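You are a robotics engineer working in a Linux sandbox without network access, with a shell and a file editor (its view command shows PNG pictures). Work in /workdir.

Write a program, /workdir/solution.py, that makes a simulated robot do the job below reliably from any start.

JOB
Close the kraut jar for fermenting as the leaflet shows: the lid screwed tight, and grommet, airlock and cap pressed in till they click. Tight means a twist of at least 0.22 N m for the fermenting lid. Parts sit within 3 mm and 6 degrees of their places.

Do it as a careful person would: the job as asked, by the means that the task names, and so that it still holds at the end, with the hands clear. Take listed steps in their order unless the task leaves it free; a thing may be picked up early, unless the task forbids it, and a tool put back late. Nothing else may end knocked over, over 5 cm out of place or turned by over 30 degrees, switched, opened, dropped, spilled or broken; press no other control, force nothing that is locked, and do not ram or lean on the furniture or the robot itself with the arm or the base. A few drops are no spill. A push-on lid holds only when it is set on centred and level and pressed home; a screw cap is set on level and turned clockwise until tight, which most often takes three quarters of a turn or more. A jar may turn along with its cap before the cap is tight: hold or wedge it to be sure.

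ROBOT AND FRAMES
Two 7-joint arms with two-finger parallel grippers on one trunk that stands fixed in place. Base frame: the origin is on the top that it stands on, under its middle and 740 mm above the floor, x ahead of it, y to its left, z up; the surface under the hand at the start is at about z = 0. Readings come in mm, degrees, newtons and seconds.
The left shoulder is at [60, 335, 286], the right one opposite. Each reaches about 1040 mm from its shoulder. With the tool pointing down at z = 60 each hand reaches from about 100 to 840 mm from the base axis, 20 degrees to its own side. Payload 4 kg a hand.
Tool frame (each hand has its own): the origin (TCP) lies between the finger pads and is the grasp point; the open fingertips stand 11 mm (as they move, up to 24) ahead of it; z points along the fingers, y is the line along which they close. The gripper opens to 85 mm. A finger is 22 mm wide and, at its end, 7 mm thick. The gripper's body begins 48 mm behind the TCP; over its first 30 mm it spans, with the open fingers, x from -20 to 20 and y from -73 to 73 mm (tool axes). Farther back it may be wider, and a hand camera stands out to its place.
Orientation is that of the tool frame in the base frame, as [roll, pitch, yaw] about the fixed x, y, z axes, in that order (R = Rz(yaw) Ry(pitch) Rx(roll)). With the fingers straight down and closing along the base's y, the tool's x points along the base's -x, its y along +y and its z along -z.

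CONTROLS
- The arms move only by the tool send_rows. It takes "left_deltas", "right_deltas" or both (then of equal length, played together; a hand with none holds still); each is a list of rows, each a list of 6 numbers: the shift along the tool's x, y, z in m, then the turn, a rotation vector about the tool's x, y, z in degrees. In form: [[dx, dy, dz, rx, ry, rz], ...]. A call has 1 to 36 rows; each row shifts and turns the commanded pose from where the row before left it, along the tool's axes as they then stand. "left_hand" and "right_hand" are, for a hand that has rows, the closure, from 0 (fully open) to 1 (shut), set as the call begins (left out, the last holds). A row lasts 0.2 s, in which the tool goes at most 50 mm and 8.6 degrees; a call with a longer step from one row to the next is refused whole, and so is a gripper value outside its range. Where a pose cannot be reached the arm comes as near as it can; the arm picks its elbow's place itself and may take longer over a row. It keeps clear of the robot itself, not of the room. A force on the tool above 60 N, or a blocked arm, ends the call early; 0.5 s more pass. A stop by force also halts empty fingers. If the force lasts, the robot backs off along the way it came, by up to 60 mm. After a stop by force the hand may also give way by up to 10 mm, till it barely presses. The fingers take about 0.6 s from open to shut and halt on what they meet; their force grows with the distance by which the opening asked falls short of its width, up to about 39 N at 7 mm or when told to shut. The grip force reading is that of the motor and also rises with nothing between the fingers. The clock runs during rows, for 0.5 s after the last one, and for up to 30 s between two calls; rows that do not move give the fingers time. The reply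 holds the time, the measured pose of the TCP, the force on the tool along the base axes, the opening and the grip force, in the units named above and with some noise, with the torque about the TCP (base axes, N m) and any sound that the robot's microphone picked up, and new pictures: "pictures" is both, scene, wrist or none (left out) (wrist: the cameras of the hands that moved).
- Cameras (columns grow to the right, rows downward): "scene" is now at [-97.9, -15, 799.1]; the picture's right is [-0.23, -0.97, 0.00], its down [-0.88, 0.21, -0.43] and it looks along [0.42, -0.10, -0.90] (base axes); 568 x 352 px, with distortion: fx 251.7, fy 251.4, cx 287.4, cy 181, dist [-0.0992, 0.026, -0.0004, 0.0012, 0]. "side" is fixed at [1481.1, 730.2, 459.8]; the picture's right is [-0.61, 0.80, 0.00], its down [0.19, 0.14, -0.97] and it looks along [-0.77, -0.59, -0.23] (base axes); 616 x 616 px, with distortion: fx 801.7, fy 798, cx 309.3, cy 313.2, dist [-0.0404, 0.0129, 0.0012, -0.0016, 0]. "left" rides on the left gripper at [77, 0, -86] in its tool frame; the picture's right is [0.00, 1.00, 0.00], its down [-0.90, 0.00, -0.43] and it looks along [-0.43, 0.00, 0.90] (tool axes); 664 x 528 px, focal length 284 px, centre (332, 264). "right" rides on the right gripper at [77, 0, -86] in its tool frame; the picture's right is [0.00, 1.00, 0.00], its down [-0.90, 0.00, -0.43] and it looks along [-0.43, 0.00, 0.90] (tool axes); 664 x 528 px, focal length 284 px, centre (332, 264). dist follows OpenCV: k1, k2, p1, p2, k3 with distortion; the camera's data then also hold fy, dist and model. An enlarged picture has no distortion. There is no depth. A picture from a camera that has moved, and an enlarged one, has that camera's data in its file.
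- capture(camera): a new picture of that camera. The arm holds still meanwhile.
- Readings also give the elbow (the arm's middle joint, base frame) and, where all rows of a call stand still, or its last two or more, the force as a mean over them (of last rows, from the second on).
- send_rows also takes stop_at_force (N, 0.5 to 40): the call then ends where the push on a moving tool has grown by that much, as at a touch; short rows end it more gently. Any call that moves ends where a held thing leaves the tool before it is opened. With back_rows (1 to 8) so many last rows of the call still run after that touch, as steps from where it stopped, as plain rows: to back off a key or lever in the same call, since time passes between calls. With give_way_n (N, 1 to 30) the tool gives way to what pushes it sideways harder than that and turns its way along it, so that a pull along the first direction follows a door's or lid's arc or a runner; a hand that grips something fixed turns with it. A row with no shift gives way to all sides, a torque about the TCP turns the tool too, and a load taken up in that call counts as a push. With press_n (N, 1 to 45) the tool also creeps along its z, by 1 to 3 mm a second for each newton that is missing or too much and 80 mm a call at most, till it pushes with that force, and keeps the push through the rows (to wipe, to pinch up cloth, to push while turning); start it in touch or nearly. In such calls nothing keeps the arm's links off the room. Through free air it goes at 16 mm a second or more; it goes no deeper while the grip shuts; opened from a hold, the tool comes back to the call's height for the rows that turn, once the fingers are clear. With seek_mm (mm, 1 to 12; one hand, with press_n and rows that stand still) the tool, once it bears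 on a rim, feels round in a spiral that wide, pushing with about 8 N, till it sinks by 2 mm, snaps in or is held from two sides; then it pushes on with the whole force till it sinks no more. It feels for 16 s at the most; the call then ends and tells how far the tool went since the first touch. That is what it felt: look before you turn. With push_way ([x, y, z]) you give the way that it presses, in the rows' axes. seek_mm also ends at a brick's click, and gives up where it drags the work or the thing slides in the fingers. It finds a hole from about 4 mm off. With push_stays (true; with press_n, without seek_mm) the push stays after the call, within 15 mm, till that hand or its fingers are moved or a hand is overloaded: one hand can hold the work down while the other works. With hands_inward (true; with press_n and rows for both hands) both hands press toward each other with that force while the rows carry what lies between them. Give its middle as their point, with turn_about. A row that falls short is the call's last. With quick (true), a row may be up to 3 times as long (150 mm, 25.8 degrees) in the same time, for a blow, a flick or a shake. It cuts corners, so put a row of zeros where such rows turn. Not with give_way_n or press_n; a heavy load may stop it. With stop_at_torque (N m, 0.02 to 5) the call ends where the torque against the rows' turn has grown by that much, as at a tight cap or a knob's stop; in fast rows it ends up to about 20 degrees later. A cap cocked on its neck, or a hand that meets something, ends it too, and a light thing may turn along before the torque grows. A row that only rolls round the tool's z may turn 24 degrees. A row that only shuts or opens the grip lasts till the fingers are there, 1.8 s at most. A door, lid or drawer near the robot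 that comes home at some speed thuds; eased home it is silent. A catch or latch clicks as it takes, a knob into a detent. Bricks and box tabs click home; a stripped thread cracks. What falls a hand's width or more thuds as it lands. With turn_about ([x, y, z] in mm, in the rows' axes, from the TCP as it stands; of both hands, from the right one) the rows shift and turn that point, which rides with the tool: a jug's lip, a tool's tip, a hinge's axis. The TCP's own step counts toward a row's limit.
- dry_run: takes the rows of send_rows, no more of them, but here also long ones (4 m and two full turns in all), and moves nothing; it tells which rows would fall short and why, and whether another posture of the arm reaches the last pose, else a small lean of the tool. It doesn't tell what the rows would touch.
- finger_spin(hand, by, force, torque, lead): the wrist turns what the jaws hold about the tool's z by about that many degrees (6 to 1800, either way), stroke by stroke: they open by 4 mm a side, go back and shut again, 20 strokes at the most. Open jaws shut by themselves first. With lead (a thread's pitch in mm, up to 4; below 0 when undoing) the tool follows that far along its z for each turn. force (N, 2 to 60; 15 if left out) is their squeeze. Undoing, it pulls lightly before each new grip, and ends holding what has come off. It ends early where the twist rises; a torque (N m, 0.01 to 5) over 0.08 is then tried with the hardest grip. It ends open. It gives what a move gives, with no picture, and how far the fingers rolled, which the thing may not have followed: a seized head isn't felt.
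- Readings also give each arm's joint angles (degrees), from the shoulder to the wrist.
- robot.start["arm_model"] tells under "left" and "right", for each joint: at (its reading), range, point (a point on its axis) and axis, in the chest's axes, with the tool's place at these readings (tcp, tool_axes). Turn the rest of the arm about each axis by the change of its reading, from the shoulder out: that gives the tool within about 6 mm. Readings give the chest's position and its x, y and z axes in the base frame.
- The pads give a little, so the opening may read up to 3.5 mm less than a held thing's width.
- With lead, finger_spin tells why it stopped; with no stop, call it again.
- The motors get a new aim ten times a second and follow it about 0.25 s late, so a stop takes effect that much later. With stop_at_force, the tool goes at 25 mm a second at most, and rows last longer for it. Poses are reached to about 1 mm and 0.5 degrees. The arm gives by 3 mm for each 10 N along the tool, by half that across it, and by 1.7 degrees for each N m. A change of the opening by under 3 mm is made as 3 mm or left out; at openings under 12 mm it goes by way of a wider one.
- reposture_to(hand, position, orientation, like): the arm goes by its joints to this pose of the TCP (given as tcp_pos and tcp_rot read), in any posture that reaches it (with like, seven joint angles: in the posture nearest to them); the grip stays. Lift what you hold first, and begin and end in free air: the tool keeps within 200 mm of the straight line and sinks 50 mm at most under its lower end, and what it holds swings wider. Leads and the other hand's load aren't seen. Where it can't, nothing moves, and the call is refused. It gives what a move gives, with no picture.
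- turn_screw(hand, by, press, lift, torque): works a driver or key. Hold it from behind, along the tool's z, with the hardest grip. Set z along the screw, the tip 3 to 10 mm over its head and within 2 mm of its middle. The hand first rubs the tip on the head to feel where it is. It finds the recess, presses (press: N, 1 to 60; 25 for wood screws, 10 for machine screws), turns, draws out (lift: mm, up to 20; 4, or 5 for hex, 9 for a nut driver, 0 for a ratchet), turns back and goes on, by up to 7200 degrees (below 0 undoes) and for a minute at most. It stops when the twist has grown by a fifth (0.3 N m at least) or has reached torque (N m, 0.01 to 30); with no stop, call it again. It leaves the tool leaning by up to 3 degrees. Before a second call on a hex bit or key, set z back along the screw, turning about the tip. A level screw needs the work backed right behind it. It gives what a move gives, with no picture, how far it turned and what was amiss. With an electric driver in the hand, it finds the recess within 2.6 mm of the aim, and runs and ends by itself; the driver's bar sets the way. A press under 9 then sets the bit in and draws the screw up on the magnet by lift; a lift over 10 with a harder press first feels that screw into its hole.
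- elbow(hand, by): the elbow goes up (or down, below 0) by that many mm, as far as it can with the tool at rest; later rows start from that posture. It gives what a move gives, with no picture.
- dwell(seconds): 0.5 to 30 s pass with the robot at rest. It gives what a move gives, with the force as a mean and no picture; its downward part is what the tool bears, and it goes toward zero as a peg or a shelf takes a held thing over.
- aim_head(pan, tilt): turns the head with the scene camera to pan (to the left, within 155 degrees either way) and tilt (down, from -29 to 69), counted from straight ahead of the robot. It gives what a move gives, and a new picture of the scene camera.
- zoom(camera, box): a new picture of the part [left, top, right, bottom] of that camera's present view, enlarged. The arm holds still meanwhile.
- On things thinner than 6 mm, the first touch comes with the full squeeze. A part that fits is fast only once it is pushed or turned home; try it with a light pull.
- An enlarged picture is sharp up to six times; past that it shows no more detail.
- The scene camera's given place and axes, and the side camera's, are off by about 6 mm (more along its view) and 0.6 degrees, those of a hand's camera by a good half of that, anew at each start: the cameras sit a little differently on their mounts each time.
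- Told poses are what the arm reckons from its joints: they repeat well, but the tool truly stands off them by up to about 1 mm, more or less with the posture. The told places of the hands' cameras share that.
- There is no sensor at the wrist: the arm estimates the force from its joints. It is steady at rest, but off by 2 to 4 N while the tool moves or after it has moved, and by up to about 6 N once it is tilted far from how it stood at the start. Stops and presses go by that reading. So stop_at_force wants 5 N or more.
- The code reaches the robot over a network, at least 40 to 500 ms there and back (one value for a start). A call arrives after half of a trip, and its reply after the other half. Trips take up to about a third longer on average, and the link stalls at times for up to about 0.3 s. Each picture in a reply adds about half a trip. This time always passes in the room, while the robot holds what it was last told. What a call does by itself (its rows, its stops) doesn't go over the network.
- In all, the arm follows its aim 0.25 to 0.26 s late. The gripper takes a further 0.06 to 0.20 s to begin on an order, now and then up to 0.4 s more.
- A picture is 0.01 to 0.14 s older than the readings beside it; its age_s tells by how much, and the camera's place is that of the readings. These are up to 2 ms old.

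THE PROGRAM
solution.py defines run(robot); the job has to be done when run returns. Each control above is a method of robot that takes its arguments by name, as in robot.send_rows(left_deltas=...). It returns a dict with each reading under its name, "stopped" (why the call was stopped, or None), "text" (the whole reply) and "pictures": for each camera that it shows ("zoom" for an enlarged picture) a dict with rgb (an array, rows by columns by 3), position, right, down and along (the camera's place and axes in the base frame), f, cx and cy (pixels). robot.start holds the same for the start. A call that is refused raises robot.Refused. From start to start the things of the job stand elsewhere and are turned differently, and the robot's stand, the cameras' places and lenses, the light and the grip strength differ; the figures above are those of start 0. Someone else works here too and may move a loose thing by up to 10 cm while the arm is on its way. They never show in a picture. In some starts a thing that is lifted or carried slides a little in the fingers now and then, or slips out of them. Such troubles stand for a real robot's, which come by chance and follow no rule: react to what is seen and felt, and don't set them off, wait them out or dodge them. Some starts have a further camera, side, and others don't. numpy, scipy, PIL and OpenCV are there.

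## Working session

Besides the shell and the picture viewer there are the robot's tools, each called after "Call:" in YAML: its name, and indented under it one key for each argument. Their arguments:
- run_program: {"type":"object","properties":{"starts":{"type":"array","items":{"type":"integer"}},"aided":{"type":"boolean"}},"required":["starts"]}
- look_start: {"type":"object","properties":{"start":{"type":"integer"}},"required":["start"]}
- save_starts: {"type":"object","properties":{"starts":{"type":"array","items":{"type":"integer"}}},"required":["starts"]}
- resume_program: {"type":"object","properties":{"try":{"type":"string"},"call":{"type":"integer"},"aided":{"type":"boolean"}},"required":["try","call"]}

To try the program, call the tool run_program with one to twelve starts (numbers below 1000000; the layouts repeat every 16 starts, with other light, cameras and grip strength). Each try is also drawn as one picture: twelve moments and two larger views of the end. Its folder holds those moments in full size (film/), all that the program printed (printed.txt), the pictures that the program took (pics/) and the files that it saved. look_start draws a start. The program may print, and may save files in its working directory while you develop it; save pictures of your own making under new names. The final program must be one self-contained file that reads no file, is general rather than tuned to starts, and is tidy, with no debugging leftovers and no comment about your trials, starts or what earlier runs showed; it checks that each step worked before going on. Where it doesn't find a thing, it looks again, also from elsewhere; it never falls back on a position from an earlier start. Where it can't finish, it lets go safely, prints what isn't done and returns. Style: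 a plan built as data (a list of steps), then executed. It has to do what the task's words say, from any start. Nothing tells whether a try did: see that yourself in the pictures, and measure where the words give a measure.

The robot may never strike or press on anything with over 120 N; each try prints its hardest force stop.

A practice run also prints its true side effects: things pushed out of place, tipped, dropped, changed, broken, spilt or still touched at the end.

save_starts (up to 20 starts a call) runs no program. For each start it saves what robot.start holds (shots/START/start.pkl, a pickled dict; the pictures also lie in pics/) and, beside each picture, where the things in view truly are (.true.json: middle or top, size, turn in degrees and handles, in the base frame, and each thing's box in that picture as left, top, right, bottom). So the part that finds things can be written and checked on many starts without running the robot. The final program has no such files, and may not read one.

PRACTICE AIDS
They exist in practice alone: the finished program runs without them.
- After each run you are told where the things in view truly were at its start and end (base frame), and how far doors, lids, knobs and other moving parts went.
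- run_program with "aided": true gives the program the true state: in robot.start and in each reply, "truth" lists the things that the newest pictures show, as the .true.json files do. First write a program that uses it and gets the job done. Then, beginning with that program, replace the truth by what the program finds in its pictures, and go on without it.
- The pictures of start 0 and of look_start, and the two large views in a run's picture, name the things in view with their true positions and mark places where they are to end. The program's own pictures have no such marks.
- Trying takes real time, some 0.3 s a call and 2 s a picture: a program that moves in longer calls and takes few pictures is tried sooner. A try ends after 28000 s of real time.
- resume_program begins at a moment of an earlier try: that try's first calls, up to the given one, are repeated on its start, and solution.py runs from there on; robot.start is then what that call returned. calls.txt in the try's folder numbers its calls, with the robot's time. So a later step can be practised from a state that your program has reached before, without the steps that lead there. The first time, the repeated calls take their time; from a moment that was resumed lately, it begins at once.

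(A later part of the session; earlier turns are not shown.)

Call:
run_program:
  starts: [153,154,155,156,157,158,159,160,161,162,163,164]

```text
start 153: the program ran to its end; ended at 830 s after 367 calls; force stops 0; side effects: none; picture: runs/060_start153/film.png
truly, at the start (base frame, mm): stemmed press plate middle [632.0, 79.0, 20.0], turned 158.0 degrees; stoneware weight middle [712.0, -92.0, 13.0], turned -164.0 degrees; lip seal middle [604.0, -54.0, 6.0], turned -88.0 degrees; airlock bell middle [238.0, -182.0, 16.0], turned 145.0 degrees; fermenting lid middle [840.0, -4.0, 19.0], turned -99.0 degrees; rubber grommet middle [519.0, -78.0, 10.0], turned 151.0 degrees; airlock cup middle [221.0, 39.0, 19.0], turned 109.0 degrees; airlock cap middle [219.0, -250.0, 7.0], turned -19.0 degrees; square kraut jar middle [438.0, -10.0, 68.0], turned 180.0 degrees; fermenting jar leaflet middle [636.0, -306.0, 133.0], turned 175.0 degrees; airlock block middle [278.0, -60.0, 12.0], turned 180.0 degrees
truly, at the end (base frame, mm): stemmed press plate middle [437.0, -9.0, 105.0], turned 144.0 degrees; stoneware weight middle [437.0, -9.0, 102.0], turned -133.0 degrees; lip seal middle [438.0, -10.0, 132.0], turned -74.0 degrees; airlock bell middle [438.0, -10.0, 201.0], turned 176.0 degrees; fermenting lid middle [438.0, -10.0, 141.0], turned 90.0 degrees; rubber grommet middle [438.0, -10.0, 160.0], turned 165.0 degrees; airlock cup middle [438.0, -10.0, 185.0], turned 164.0 degrees; airlock cap middle [438.0, -10.0, 217.0], turned 11.0 degrees; airlock block middle [278.0, -60.0, 12.0], turned 180.0 degrees
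the plate is in place
the weight is in place
the plate is in place
the seal is in place
the plate is in place
the lid is in place
the grommet is in place
the cup is in place
the bell is in place
the cap is in place
the jar is closed

start 154: the program ran to its end; ended at 684 s after 336 calls; force stops 0; side effects: none; picture: runs/060_start154/film.png
truly, at the start (base frame, mm): stemmed press plate middle [719.0, 41.0, 20.0], turned 102.0 degrees; stoneware weight middle [455.0, 199.0, 13.0], turned -84.0 degrees; lip seal middle [383.0, -188.0, 6.0], turned 109.0 degrees; airlock bell middle [175.0, -31.0, 16.0], turned 90.0 degrees; fermenting lid middle [607.0, -126.0, 19.0], turned -14.0 degrees; rubber grommet middle [272.0, 116.0, 10.0], turned -62.0 degrees; airlock cup middle [362.0, 154.0, 19.0], turned -38.0 degrees; airlock cap middle [190.0, -145.0, 7.0], turned -159.0 degrees; square kraut jar middle [438.0, -10.0, 68.0], turned 180.0 degrees; airlock block middle [278.0, -60.0, 12.0], turned 180.0 degrees; fermenting jar leaflet middle [678.0, -340.0, 133.0], turned -178.0 degrees
truly, at the end (base frame, mm): stemmed press plate middle [438.0, -10.0, 105.0], turned 73.0 degrees; stoneware weight middle [438.0, -11.0, 102.0], turned -116.0 degrees; lip seal middle [438.0, -10.0, 132.0], turned 80.0 degrees; airlock bell middle [438.0, -11.0, 201.0], turned 120.0 degrees; fermenting lid middle [438.0, -10.0, 141.0], turned 174.0 degrees; rubber grommet middle [438.0, -10.0, 160.0], turned -78.0 degrees; airlock cup middle [438.0, -10.0, 185.0], turned -175.0 degrees; airlock cap middle [438.0, -10.0, 217.0], turned -115.0 degrees; airlock block middle [278.0, -60.0, 12.0], turned 180.0 degrees
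the plate is in place
the weight is in place
the plate is in place
the seal is in place
the plate is in place
the lid is in place
the grommet is in place
the cup is in place
the bell is in place
the cap is in place
the jar is closed

start 155: the program ran to its end; ended at 910 s after 423 calls; force stops 0; side effects: none; picture: runs/060_start155/film.png
truly, at the start (base frame, mm): stemmed press plate middle [695.0, -134.0, 20.0], turned 90.0 degrees; stoneware weight middle [689.0, 34.0, 13.0], turned 22.0 degrees; lip seal middle [481.0, -123.0, 6.0], turned 91.0 degrees; airlock bell middle [596.0, 96.0, 16.0], turned 51.0 degrees; fermenting lid middle [747.0, 169.0, 19.0], turned -163.0 degrees; rubber grommet middle [383.0, 204.0, 10.0], turned 141.0 degrees; airlock cup middle [180.0, -26.0, 19.0], turned 136.0 degrees; airlock cap middle [314.0, -146.0, 7.0], turned 98.0 degrees; fermenting jar leaflet middle [676.0, -335.0, 133.0], turned 179.0 degrees; square kraut jar middle [438.0, -10.0, 68.0], turned 180.0 degrees; airlock block middle [278.0, -60.0, 12.0], turned 180.0 degrees
truly, at the end (base frame, mm): stemmed press plate middle [437.0, -11.0, 105.0], turned 92.0 degrees; stoneware weight middle [437.0, -10.0, 102.0], turned 11.0 degrees; lip seal middle [438.0, -10.0, 132.0], turned 100.0 degrees; airlock bell middle [438.0, -10.0, 201.0], turned 30.0 degrees; fermenting lid middle [438.0, -10.0, 141.0], turned -18.0 degrees; rubber grommet middle [438.0, -10.0, 160.0], turned 122.0 degrees; airlock cup middle [438.0, -10.0, 185.0], turned -161.0 degrees; airlock cap middle [438.0, -10.0, 217.0], turned 53.0 degrees; airlock block middle [278.0, -60.0, 12.0], turned 180.0 degrees
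plate: the plate left the fingers
plate: the fingers shut to 0 mm and not on the plate
plate: it is no longer where it was
the plate is in place
the weight is in place
the plate is in place
seal: the seal left the fingers
the seal is in place
the plate is in place
the lid is in place
the grommet is in place
the cup is in place
the bell is in place
cap: it stands on a rim
the cap is in place
the jar is closed

start 156: the program ran to its end; ended at 910 s after 387 calls; force stops 0; side effects: none; picture: runs/060_start156/film.png
truly, at the start (base frame, mm): stemmed press plate middle [495.0, 187.0, 20.0], turned -19.0 degrees; stoneware weight middle [678.0, 12.0, 13.0], turned 11.0 degrees; lip seal middle [454.0, -146.0, 6.0], turned -91.0 degrees; airlock bell middle [246.0, 190.0, 16.0], turned -154.0 degrees; fermenting lid middle [705.0, -109.0, 19.0], turned -46.0 degrees; rubber grommet middle [548.0, 109.0, 10.0], turned 31.0 degrees; airlock cup middle [574.0, 41.0, 19.0], turned 120.0 degrees; airlock cap middle [331.0, 75.0, 7.0], turned -90.0 degrees; square kraut jar middle [438.0, -10.0, 68.0], turned 180.0 degrees; airlock block middle [278.0, -60.0, 12.0], turned 180.0 degrees
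truly, at the end (base frame, mm): stemmed press plate middle [440.0, -12.0, 105.0], turned -32.0 degrees; stoneware weight middle [440.0, -12.0, 102.0], turned 3.0 degrees; lip seal middle [438.0, -10.0, 132.0], turned -95.0 degrees; airlock bell middle [438.0, -10.0, 201.0], turned 178.0 degrees; fermenting lid middle [438.0, -10.0, 141.0], turned 143.0 degrees; rubber grommet middle [438.0, -10.0, 160.0], turned 16.0 degrees; airlock cup middle [438.0, -10.0, 185.0], turned -90.0 degrees; airlock cap middle [438.0, -10.0, 217.0], turned -105.0 degrees; airlock block middle [278.0, -60.0, 12.0], turned 180.0 degrees
the plate is in place
the weight is in place
the plate is in place
seal: the seal left the fingers
the seal is in place
the plate is in place
the lid is in place
the grommet is in place
the cup is in place
the bell is in place
cap: it stands on a rim
cap: it stands on a rim
the cap is in place
the jar is closed

start 157: the program ran to its end; ended at 826 s after 410 calls; force stops 0; side effects: none; picture: runs/060_start157/film.png
truly, at the start (base frame, mm): stemmed press plate middle [666.0, 54.0, 20.0], turned 161.0 degrees; stoneware weight middle [503.0, 92.0, 13.0], turned 45.0 degrees; lip seal middle [576.0, -128.0, 6.0], turned 11.0 degrees; airlock bell middle [216.0, -130.0, 16.0], turned -98.0 degrees; fermenting lid middle [737.0, -148.0, 19.0], turned -112.0 degrees; rubber grommet middle [404.0, -137.0, 10.0], turned -148.0 degrees; airlock cup middle [304.0, 40.0, 19.0], turned -174.0 degrees; airlock cap middle [244.0, 175.0, 7.0], turned 25.0 degrees; square kraut jar middle [438.0, -10.0, 68.0], turned 180.0 degrees; fermenting jar leaflet middle [661.0, -338.0, 133.0], turned 179.0 degrees; airlock block middle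 [278.0, -60.0, 12.0], turned 180.0 degrees
truly, at the end (base frame, mm): stemmed press plate middle [438.0, -10.0, 105.0], turned 160.0 degrees; stoneware weight middle [439.0, -10.0, 102.0], turned 73.0 degrees; lip seal middle [438.0, -9.0, 132.0], turned -21.0 degrees; airlock bell middle [438.0, -10.0, 201.0], turned -60.0 degrees; fermenting lid middle [438.0, -10.0, 141.0], turned 100.0 degrees; rubber grommet middle [438.0, -10.0, 160.0], turned -101.0 degrees; airlock cup middle [438.0, -10.0, 185.0], turned 163.0 degrees; airlock cap middle [438.0, -10.0, 217.0], turned -5.0 degrees; airlock block middle [278.0, -60.0, 12.0], turned 180.0 degrees
the plate is in place
the weight is in place
the plate is in place
the seal is in place
the plate is in place
the lid is in place
the grommet is in place
the cup is in place
bell: the fingers shut to 0 mm and not on the bell
bell: it is no longer where it was
the bell is in place
cap: it stands on a rim
cap: it stands on a rim
cap: it stands on a rim
the cap is in place
the jar is closed

start 158: the program ran to its end; ended at 830 s after 418 calls; force stops 0; side effects: none; picture: runs/060_start158/film.png
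truly, at the start (base frame, mm): stemmed press plate middle [620.0, -36.0, 20.0], turned 2.0 degrees; stoneware weight middle [304.0, 61.0, 13.0], turned 65.0 degrees; lip seal middle [565.0, 182.0, 6.0], turned 5.0 degrees; airlock bell middle [198.0, -37.0, 16.0], turned 165.0 degrees; fermenting lid middle [787.0, -192.0, 19.0], turned 149.0 degrees; rubber grommet middle [367.0, -142.0, 10.0], turned -101.0 degrees; airlock cup middle [458.0, 74.0, 19.0], turned 142.0 degrees; airlock cap middle [91.0, -73.0, 7.0], turned 170.0 degrees; square kraut jar middle [388.0, -60.0, 68.0], turned 180.0 degrees; fermenting jar leaflet middle [550.0, -376.0, 133.0], turned -180.0 degrees; airlock block middle [228.0, -110.0, 12.0], turned 180.0 degrees
truly, at the end (base frame, mm): stemmed press plate middle [389.0, -61.0, 105.0], turned 18.0 degrees; stoneware weight middle [389.0, -62.0, 102.0], turned 32.0 degrees; lip seal middle [388.0, -61.0, 132.0], turned -22.0 degrees; airlock bell middle [389.0, -60.0, 201.0], turned -165.0 degrees; fermenting lid middle [388.0, -60.0, 141.0], turned -8.0 degrees; rubber grommet middle [388.0, -60.0, 160.0], turned -74.0 degrees; airlock cup middle [388.0, -60.0, 185.0], turned 153.0 degrees; airlock cap middle [388.0, -60.0, 217.0], turned -116.0 degrees; fermenting jar leaflet middle [550.0, -376.0, 133.0], turned -180.0 degrees; square kraut jar middle [388.0, -60.0, 68.0], turned -179.0 degrees; airlock block middle [228.0, -110.0, 12.0], turned 180.0 degrees
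plate: the fingers shut to 0 mm and not on the plate
plate: it is no longer where it was
the plate is in place
the weight is in place
the plate is in place
the seal is in place
the plate is in place
the lid is in place
the grommet is in place
the cup is in place
the bell is in place
the cap is in place
the jar is closed

start 159: the program ran to its end; ended at 1095 s after 440 calls; force stops 0; side effects: none; picture: runs/060_start159/film.png
truly, at the start (base frame, mm): stemmed press plate middle [274.0, 81.0, 20.0], turned -86.0 degrees; stoneware weight middle [460.0, 66.0, 13.0], turned 168.0 degrees; lip seal middle [568.0, -48.0, 6.0], turned -157.0 degrees; airlock bell middle [344.0, 27.0, 16.0], turned -165.0 degrees; fermenting lid middle [639.0, 99.0, 19.0], turned -28.0 degrees; rubber grommet middle [279.0, -287.0, 10.0], turned 126.0 degrees; airlock cup middle [182.0, 11.0, 19.0], turned 163.0 degrees; airlock cap middle [349.0, -214.0, 7.0], turned -102.0 degrees; square kraut jar middle [388.0, -60.0, 68.0], turned 180.0 degrees; fermenting jar leaflet middle [704.0, -371.0, 133.0], turned -178.0 degrees; airlock block middle [228.0, -110.0, 12.0], turned 180.0 degrees
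truly, at the end (base frame, mm): stemmed press plate middle [388.0, -61.0, 105.0], turned -116.0 degrees; stoneware weight middle [388.0, -61.0, 102.0], turned 170.0 degrees; lip seal middle [387.0, -61.0, 132.0], turned -126.0 degrees; airlock bell middle [388.0, -59.0, 201.0], turned 166.0 degrees; fermenting lid middle [388.0, -60.0, 141.0], turned 114.0 degrees; rubber grommet middle [388.0, -60.0, 160.0], turned 150.0 degrees; airlock cup middle [388.0, -60.0, 185.0], turned 137.0 degrees; airlock cap middle [388.0, -60.0, 217.0], turned -27.0 degrees; square kraut jar middle [388.0, -60.0, 68.0], turned -179.0 degrees; airlock block middle [228.0, -110.0, 12.0], turned 180.0 degrees
the plate is in place
the weight is in place
the plate is in place
seal: the fingers shut to 0 mm and not on the seal
seal: it is no longer where it was
the seal is in place
the plate is in place
the lid is in place
the grommet is in place
cup: the cup left the fingers
the cup is in place
the bell is in place
the cap is in place
the jar is closed

start 160: the program ran to its end; ended at 881 s after 452 calls; force stops 0; side effects: none; picture: runs/060_start160/film.png
truly, at the start (base frame, mm): stemmed press plate middle [653.0, 164.0, 20.0], turned -170.0 degrees; stoneware weight middle [666.0, -51.0, 13.0], turned -132.0 degrees; lip seal middle [470.0, -209.0, 6.0], turned 5.0 degrees; airlock bell middle [284.0, -23.0, 16.0], turned -47.0 degrees; fermenting lid middle [547.0, -61.0, 19.0], turned 113.0 degrees; rubber grommet middle [29.0, -151.0, 10.0], turned -166.0 degrees; airlock cup middle [479.0, 106.0, 19.0], turned 65.0 degrees; airlock cap middle [180.0, 49.0, 7.0], turned -87.0 degrees; fermenting jar leaflet middle [576.0, -380.0, 133.0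], turned 177.0 degrees; square kraut jar middle [388.0, -60.0, 68.0], turned 180.0 degrees; airlock block middle [228.0, -110.0, 12.0], turned 180.0 degrees
truly, at the end (base frame, mm): stemmed press plate middle [389.0, -60.0, 105.0], turned -162.0 degrees; stoneware weight middle [389.0, -60.0, 102.0], turned -121.0 degrees; lip seal middle [388.0, -60.0, 132.0], turned 78.0 degrees; airlock bell middle [387.0, -60.0, 201.0], turned -18.0 degrees; fermenting lid middle [388.0, -60.0, 141.0], turned -56.0 degrees; rubber grommet middle [388.0, -60.0, 160.0], turned -98.0 degrees; airlock cup middle [388.0, -60.0, 185.0], turned -161.0 degrees; airlock cap middle [388.0, -60.0, 217.0], turned -119.0 degrees; square kraut jar middle [388.0, -60.0, 68.0], turned -180.0 degrees; fermenting jar leaflet middle [576.0, -380.0, 133.0], turned 177.0 degrees; airlock block middle [228.0, -110.0, 12.0], turned 180.0 degrees
plate: the plate left the fingers
the plate is in place
the weight is in place
the plate is in place
seal: it sits 4.1 mm off the middle, 4 degrees askew and 11.6 mm high
the seal is in place
the plate is in place
the lid is in place
the grommet is in place
cup: the cup left the fingers
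the cup is in place
the bell is in place
cap: it stands on a rim
cap: it stands on a rim
the cap is in place
the jar is closed

start 161: the program ran to its end; ended at 677 s after 341 calls; force stops 0; side effects: none; picture: runs/060_start161/film.png
truly, at the start (base frame, mm): stemmed press plate middle [340.0, 56.0, 20.0], turned -13.0 degrees; stoneware weight middle [661.0, -137.0, 13.0], turned -99.0 degrees; lip seal middle [500.0, -100.0, 6.0], turned -97.0 degrees; airlock bell middle [422.0, -159.0, 16.0], turned -86.0 degrees; fermenting lid middle [543.0, 99.0, 19.0], turned -13.0 degrees; rubber grommet middle [190.0, -6.0, 10.0], turned -88.0 degrees; airlock cup middle [256.0, -43.0, 19.0], turned -64.0 degrees; airlock cap middle [110.0, 119.0, 7.0], turned -154.0 degrees; square kraut jar middle [388.0, -60.0, 68.0], turned 180.0 degrees; airlock block middle [228.0, -110.0, 12.0], turned 180.0 degrees; fermenting jar leaflet middle [646.0, -382.0, 133.0], turned -179.0 degrees
truly, at the end (base frame, mm): stemmed press plate middle [388.0, -59.0, 105.0], turned -44.0 degrees; stoneware weight middle [388.0, -59.0, 102.0], turned -69.0 degrees; lip seal middle [388.0, -60.0, 132.0], turned -99.0 degrees; airlock bell middle [388.0, -60.0, 201.0], turned -38.0 degrees; fermenting lid middle [388.0, -60.0, 141.0], turned 143.0 degrees; rubber grommet middle [388.0, -60.0, 160.0], turned -89.0 degrees; airlock cup middle [388.0, -60.0, 185.0], turned 139.0 degrees; airlock cap middle [388.0, -60.0, 217.0], turned 161.0 degrees; square kraut jar middle [388.0, -60.0, 68.0], turned 179.0 degrees; airlock block middle [228.0, -110.0, 12.0], turned 180.0 degrees
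the plate is in place
the weight is in place
the plate is in place
the seal is in place
the plate is in place
the lid is in place
the grommet is in place
the cup is in place
the bell is in place
the cap is in place
the jar is closed

start 162: the program ran to its end; ended at 810 s after 371 calls; force stops 0; side effects: none; picture: runs/060_start162/film.png
truly, at the start (base frame, mm): stemmed press plate middle [156.0, -2.0, 20.0], turned -41.0 degrees; stoneware weight middle [255.0, -212.0, 13.0], turned -164.0 degrees; lip seal middle [392.0, 104.0, 6.0], turned 79.0 degrees; airlock bell middle [363.0, -13.0, 16.0], turned 103.0 degrees; fermenting lid middle [167.0, 173.0, 19.0], turned -111.0 degrees; rubber grommet middle [614.0, -91.0, 10.0], turned 88.0 degrees; airlock cup middle [662.0, -370.0, 19.0], turned 147.0 degrees; airlock cap middle [516.0, -11.0, 7.0], turned -49.0 degrees; square kraut jar middle [404.0, -107.0, 68.0], turned -45.0 degrees; airlock block middle [553.0, -185.0, 12.0], turned -45.0 degrees; fermenting jar leaflet middle [447.0, 310.0, 133.0], turned -44.0 degrees
truly, at the end (base frame, mm): stemmed press plate middle [403.0, -107.0, 105.0], turned -71.0 degrees; stoneware weight middle [403.0, -107.0, 102.0], turned -148.0 degrees; lip seal middle [405.0, -107.0, 132.0], turned 68.0 degrees; airlock bell middle [404.0, -106.0, 201.0], turned 76.0 degrees; fermenting lid middle [404.0, -108.0, 141.0], turned 19.0 degrees; rubber grommet middle [404.0, -108.0, 160.0], turned 87.0 degrees; airlock cup middle [404.0, -108.0, 185.0], turned 156.0 degrees; airlock cap middle [404.0, -108.0, 217.0], turned -48.0 degrees; fermenting jar leaflet middle [447.0, 310.0, 133.0], turned -44.0 degrees; square kraut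 jar middle [404.0, -108.0, 68.0], turned -44.0 degrees
the plate is in place
the weight is in place
the plate is in place
the seal is in place
the plate is in place
the lid is in place
the grommet is in place
the cup is in place
the bell is in place
cap: it stands on a rim
cap: it stands on a rim
the cap is in place
the jar is closed

start 163: the program ran to its end; ended at 833 s after 429 calls; force stops 0; side effects: none; picture: runs/060_start163/film.png
truly, at the start (base frame, mm): stemmed press plate middle [224.0, 75.0, 20.0], turned -64.0 degrees; stoneware weight middle [133.0, -157.0, 13.0], turned -95.0 degrees; lip seal middle [411.0, 117.0, 6.0], turned -28.0 degrees; airlock bell middle [239.0, -255.0, 16.0], turned -85.0 degrees; fermenting lid middle [192.0, 248.0, 19.0], turned -20.0 degrees; rubber grommet middle [239.0, -115.0, 10.0], turned -17.0 degrees; airlock cup middle [492.0, -292.0, 19.0], turned 146.0 degrees; airlock cap middle [687.0, -162.0, 7.0], turned -137.0 degrees; square kraut jar middle [334.0, -37.0, 68.0], turned -45.0 degrees; airlock block middle [482.0, -115.0, 12.0], turned -45.0 degrees; fermenting jar leaflet middle [432.0, 339.0, 133.0], turned -46.0 degrees
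truly, at the end (base frame, mm): stemmed press plate middle [333.0, -38.0, 105.0], turned -94.0 degrees; stoneware weight middle [334.0, -38.0, 102.0], turned -79.0 degrees; lip seal middle [333.0, -37.0, 132.0], turned -90.0 degrees; airlock bell middle [333.0, -36.0, 201.0], turned -23.0 degrees; fermenting lid middle [334.0, -36.0, 141.0], turned 121.0 degrees; rubber grommet middle [334.0, -36.0, 160.0], turned 15.0 degrees; airlock cup middle [334.0, -36.0, 185.0], turned 39.0 degrees; airlock cap middle [334.0, -36.0, 217.0], turned -122.0 degrees; fermenting jar leaflet middle [432.0, 339.0, 133.0], turned -46.0 degrees; square kraut jar middle [334.0, -36.0, 68.0], turned -46.0 degrees
the plate is in place
the weight is in place
the plate is in place
the seal is in place
the plate is in place
the lid is in place
the grommet is in place
cup: the cup left the fingers
the cup is in place
the bell is in place
cap: it stands on a rim
cap: it stands on a rim
the cap is in place
the jar is closed

start 164: the program ran to its end; ended at 755 s after 375 calls; force stops 0; side effects: none; picture: runs/060_start164/film.png
truly, at the start (base frame, mm): stemmed press plate middle [537.0, 110.0, 20.0], turned -8.0 degrees; stoneware weight middle [622.0, 31.0, 13.0], turned 27.0 degrees; lip seal middle [630.0, -179.0, 6.0], turned -48.0 degrees; airlock bell middle [426.0, 138.0, 16.0], turned 64.0 degrees; fermenting lid middle [802.0, -106.0, 19.0], turned 118.0 degrees; rubber grommet middle [320.0, -18.0, 10.0], turned 119.0 degrees; airlock cup middle [384.0, -180.0, 19.0], turned -20.0 degrees; airlock cap middle [151.0, -4.0, 7.0], turned 41.0 degrees; square kraut jar middle [438.0, -60.0, 68.0], turned 180.0 degrees; airlock block middle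 [278.0, -110.0, 12.0], turned 180.0 degrees; fermenting jar leaflet middle [660.0, -374.0, 133.0], turned -179.0 degrees
truly, at the end (base frame, mm): stemmed press plate middle [439.0, -61.0, 105.0], turned -23.0 degrees; stoneware weight middle [439.0, -62.0, 102.0], turned 12.0 degrees; lip seal middle [438.0, -60.0, 132.0], turned -32.0 degrees; airlock bell middle [439.0, -61.0, 201.0], turned 52.0 degrees; fermenting lid middle [438.0, -60.0, 141.0], turned -57.0 degrees; rubber grommet middle [438.0, -60.0, 160.0], turned 103.0 degrees; airlock cup middle [438.0, -60.0, 185.0], turned 160.0 degrees; airlock cap middle [438.0, -60.0, 217.0], turned -4.0 degrees; airlock block middle [278.0, -110.0, 12.0], turned 180.0 degrees; square kraut jar middle [438.0, -60.0, 68.0], turned -179.0 degrees
the plate is in place
the weight is in place
the plate is in place
the seal is in place
the plate is in place
the lid is in place
the grommet is in place
the cup is in place
the bell is in place
cap: it stands on a rim
cap: it stands on a rim
the cap is in place
the jar is closed
```

```bash
cd /workdir && md5sum solution.py && wc -l solution.py && ls runs | tail -15
```

```text
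10a63c2d13c3317dc89e3fa2535aca91  solution.py
1937 solution.py
059_start500068
059_start500084
059_start97
060_start153
060_start154
060_start155
060_start156
060_start157
060_start158
060_start159
060_start160
060_start161
060_start162
060_start163
060_start164
```

```bash
cd /workdir && ls dev dev/good060 && ls runs/060* | head -60
```

```text
dev:
base.py
build.sh
cal01.pkl
calls.py
chk.py
draw.py
e1.py
e2.py
e3.py
e4.py
e4h.py
e5.py
ed.py
gaps.py
good047
good060
hdr.py
log_jar0.pkl
log_parts0.pkl
mkprobe.py
mont.py
p0_head.py
p1_geom.py
p2_shapes.py
p2b_parts.py
p3_view.py
p4_find.py
p5_arm.py
p6_room.py
p7_crew.py
p8_job.py
pics.py
probe_head.py
refs.py
replay.py
show.py
t1.py
t10.py
t2.py
t3.py
t4.py
t5.py
t6.py
t7.py
t8.py
t9.py
trace.py
util.py
views.py
wide0.pkl
wide1.pkl
wide18.pkl
wide20.pkl
wide35.pkl
wide9.pkl

dev/good060:
p0_head.py
p1_geom.py
p2_shapes.py
p2b_parts.py
p3_view.py
p4_find.py
p5_arm.py
p6_room.py
p7_crew.py
p8_job.py
runs/060_start153:
calls.txt
film
film.png
pics
printed.txt
solution.py

runs/060_start154:
calls.txt
film
film.png
pics
printed.txt
solution.py

runs/060_start155:
calls.txt
film
film.png
pics
printed.txt
solution.py

runs/060_start156:
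calls.txt
film
film.png
pics
printed.txt
solution.py

runs/060_start157:
calls.txt
film
film.png
pics
printed.txt
solution.py

runs/060_start158:
calls.txt
film
film.png
pics
printed.txt
solution.py

runs/060_start159:
calls.txt
film
film.png
pics
printed.txt
solution.py

runs/060_start160:
calls.txt
film
film.png
```

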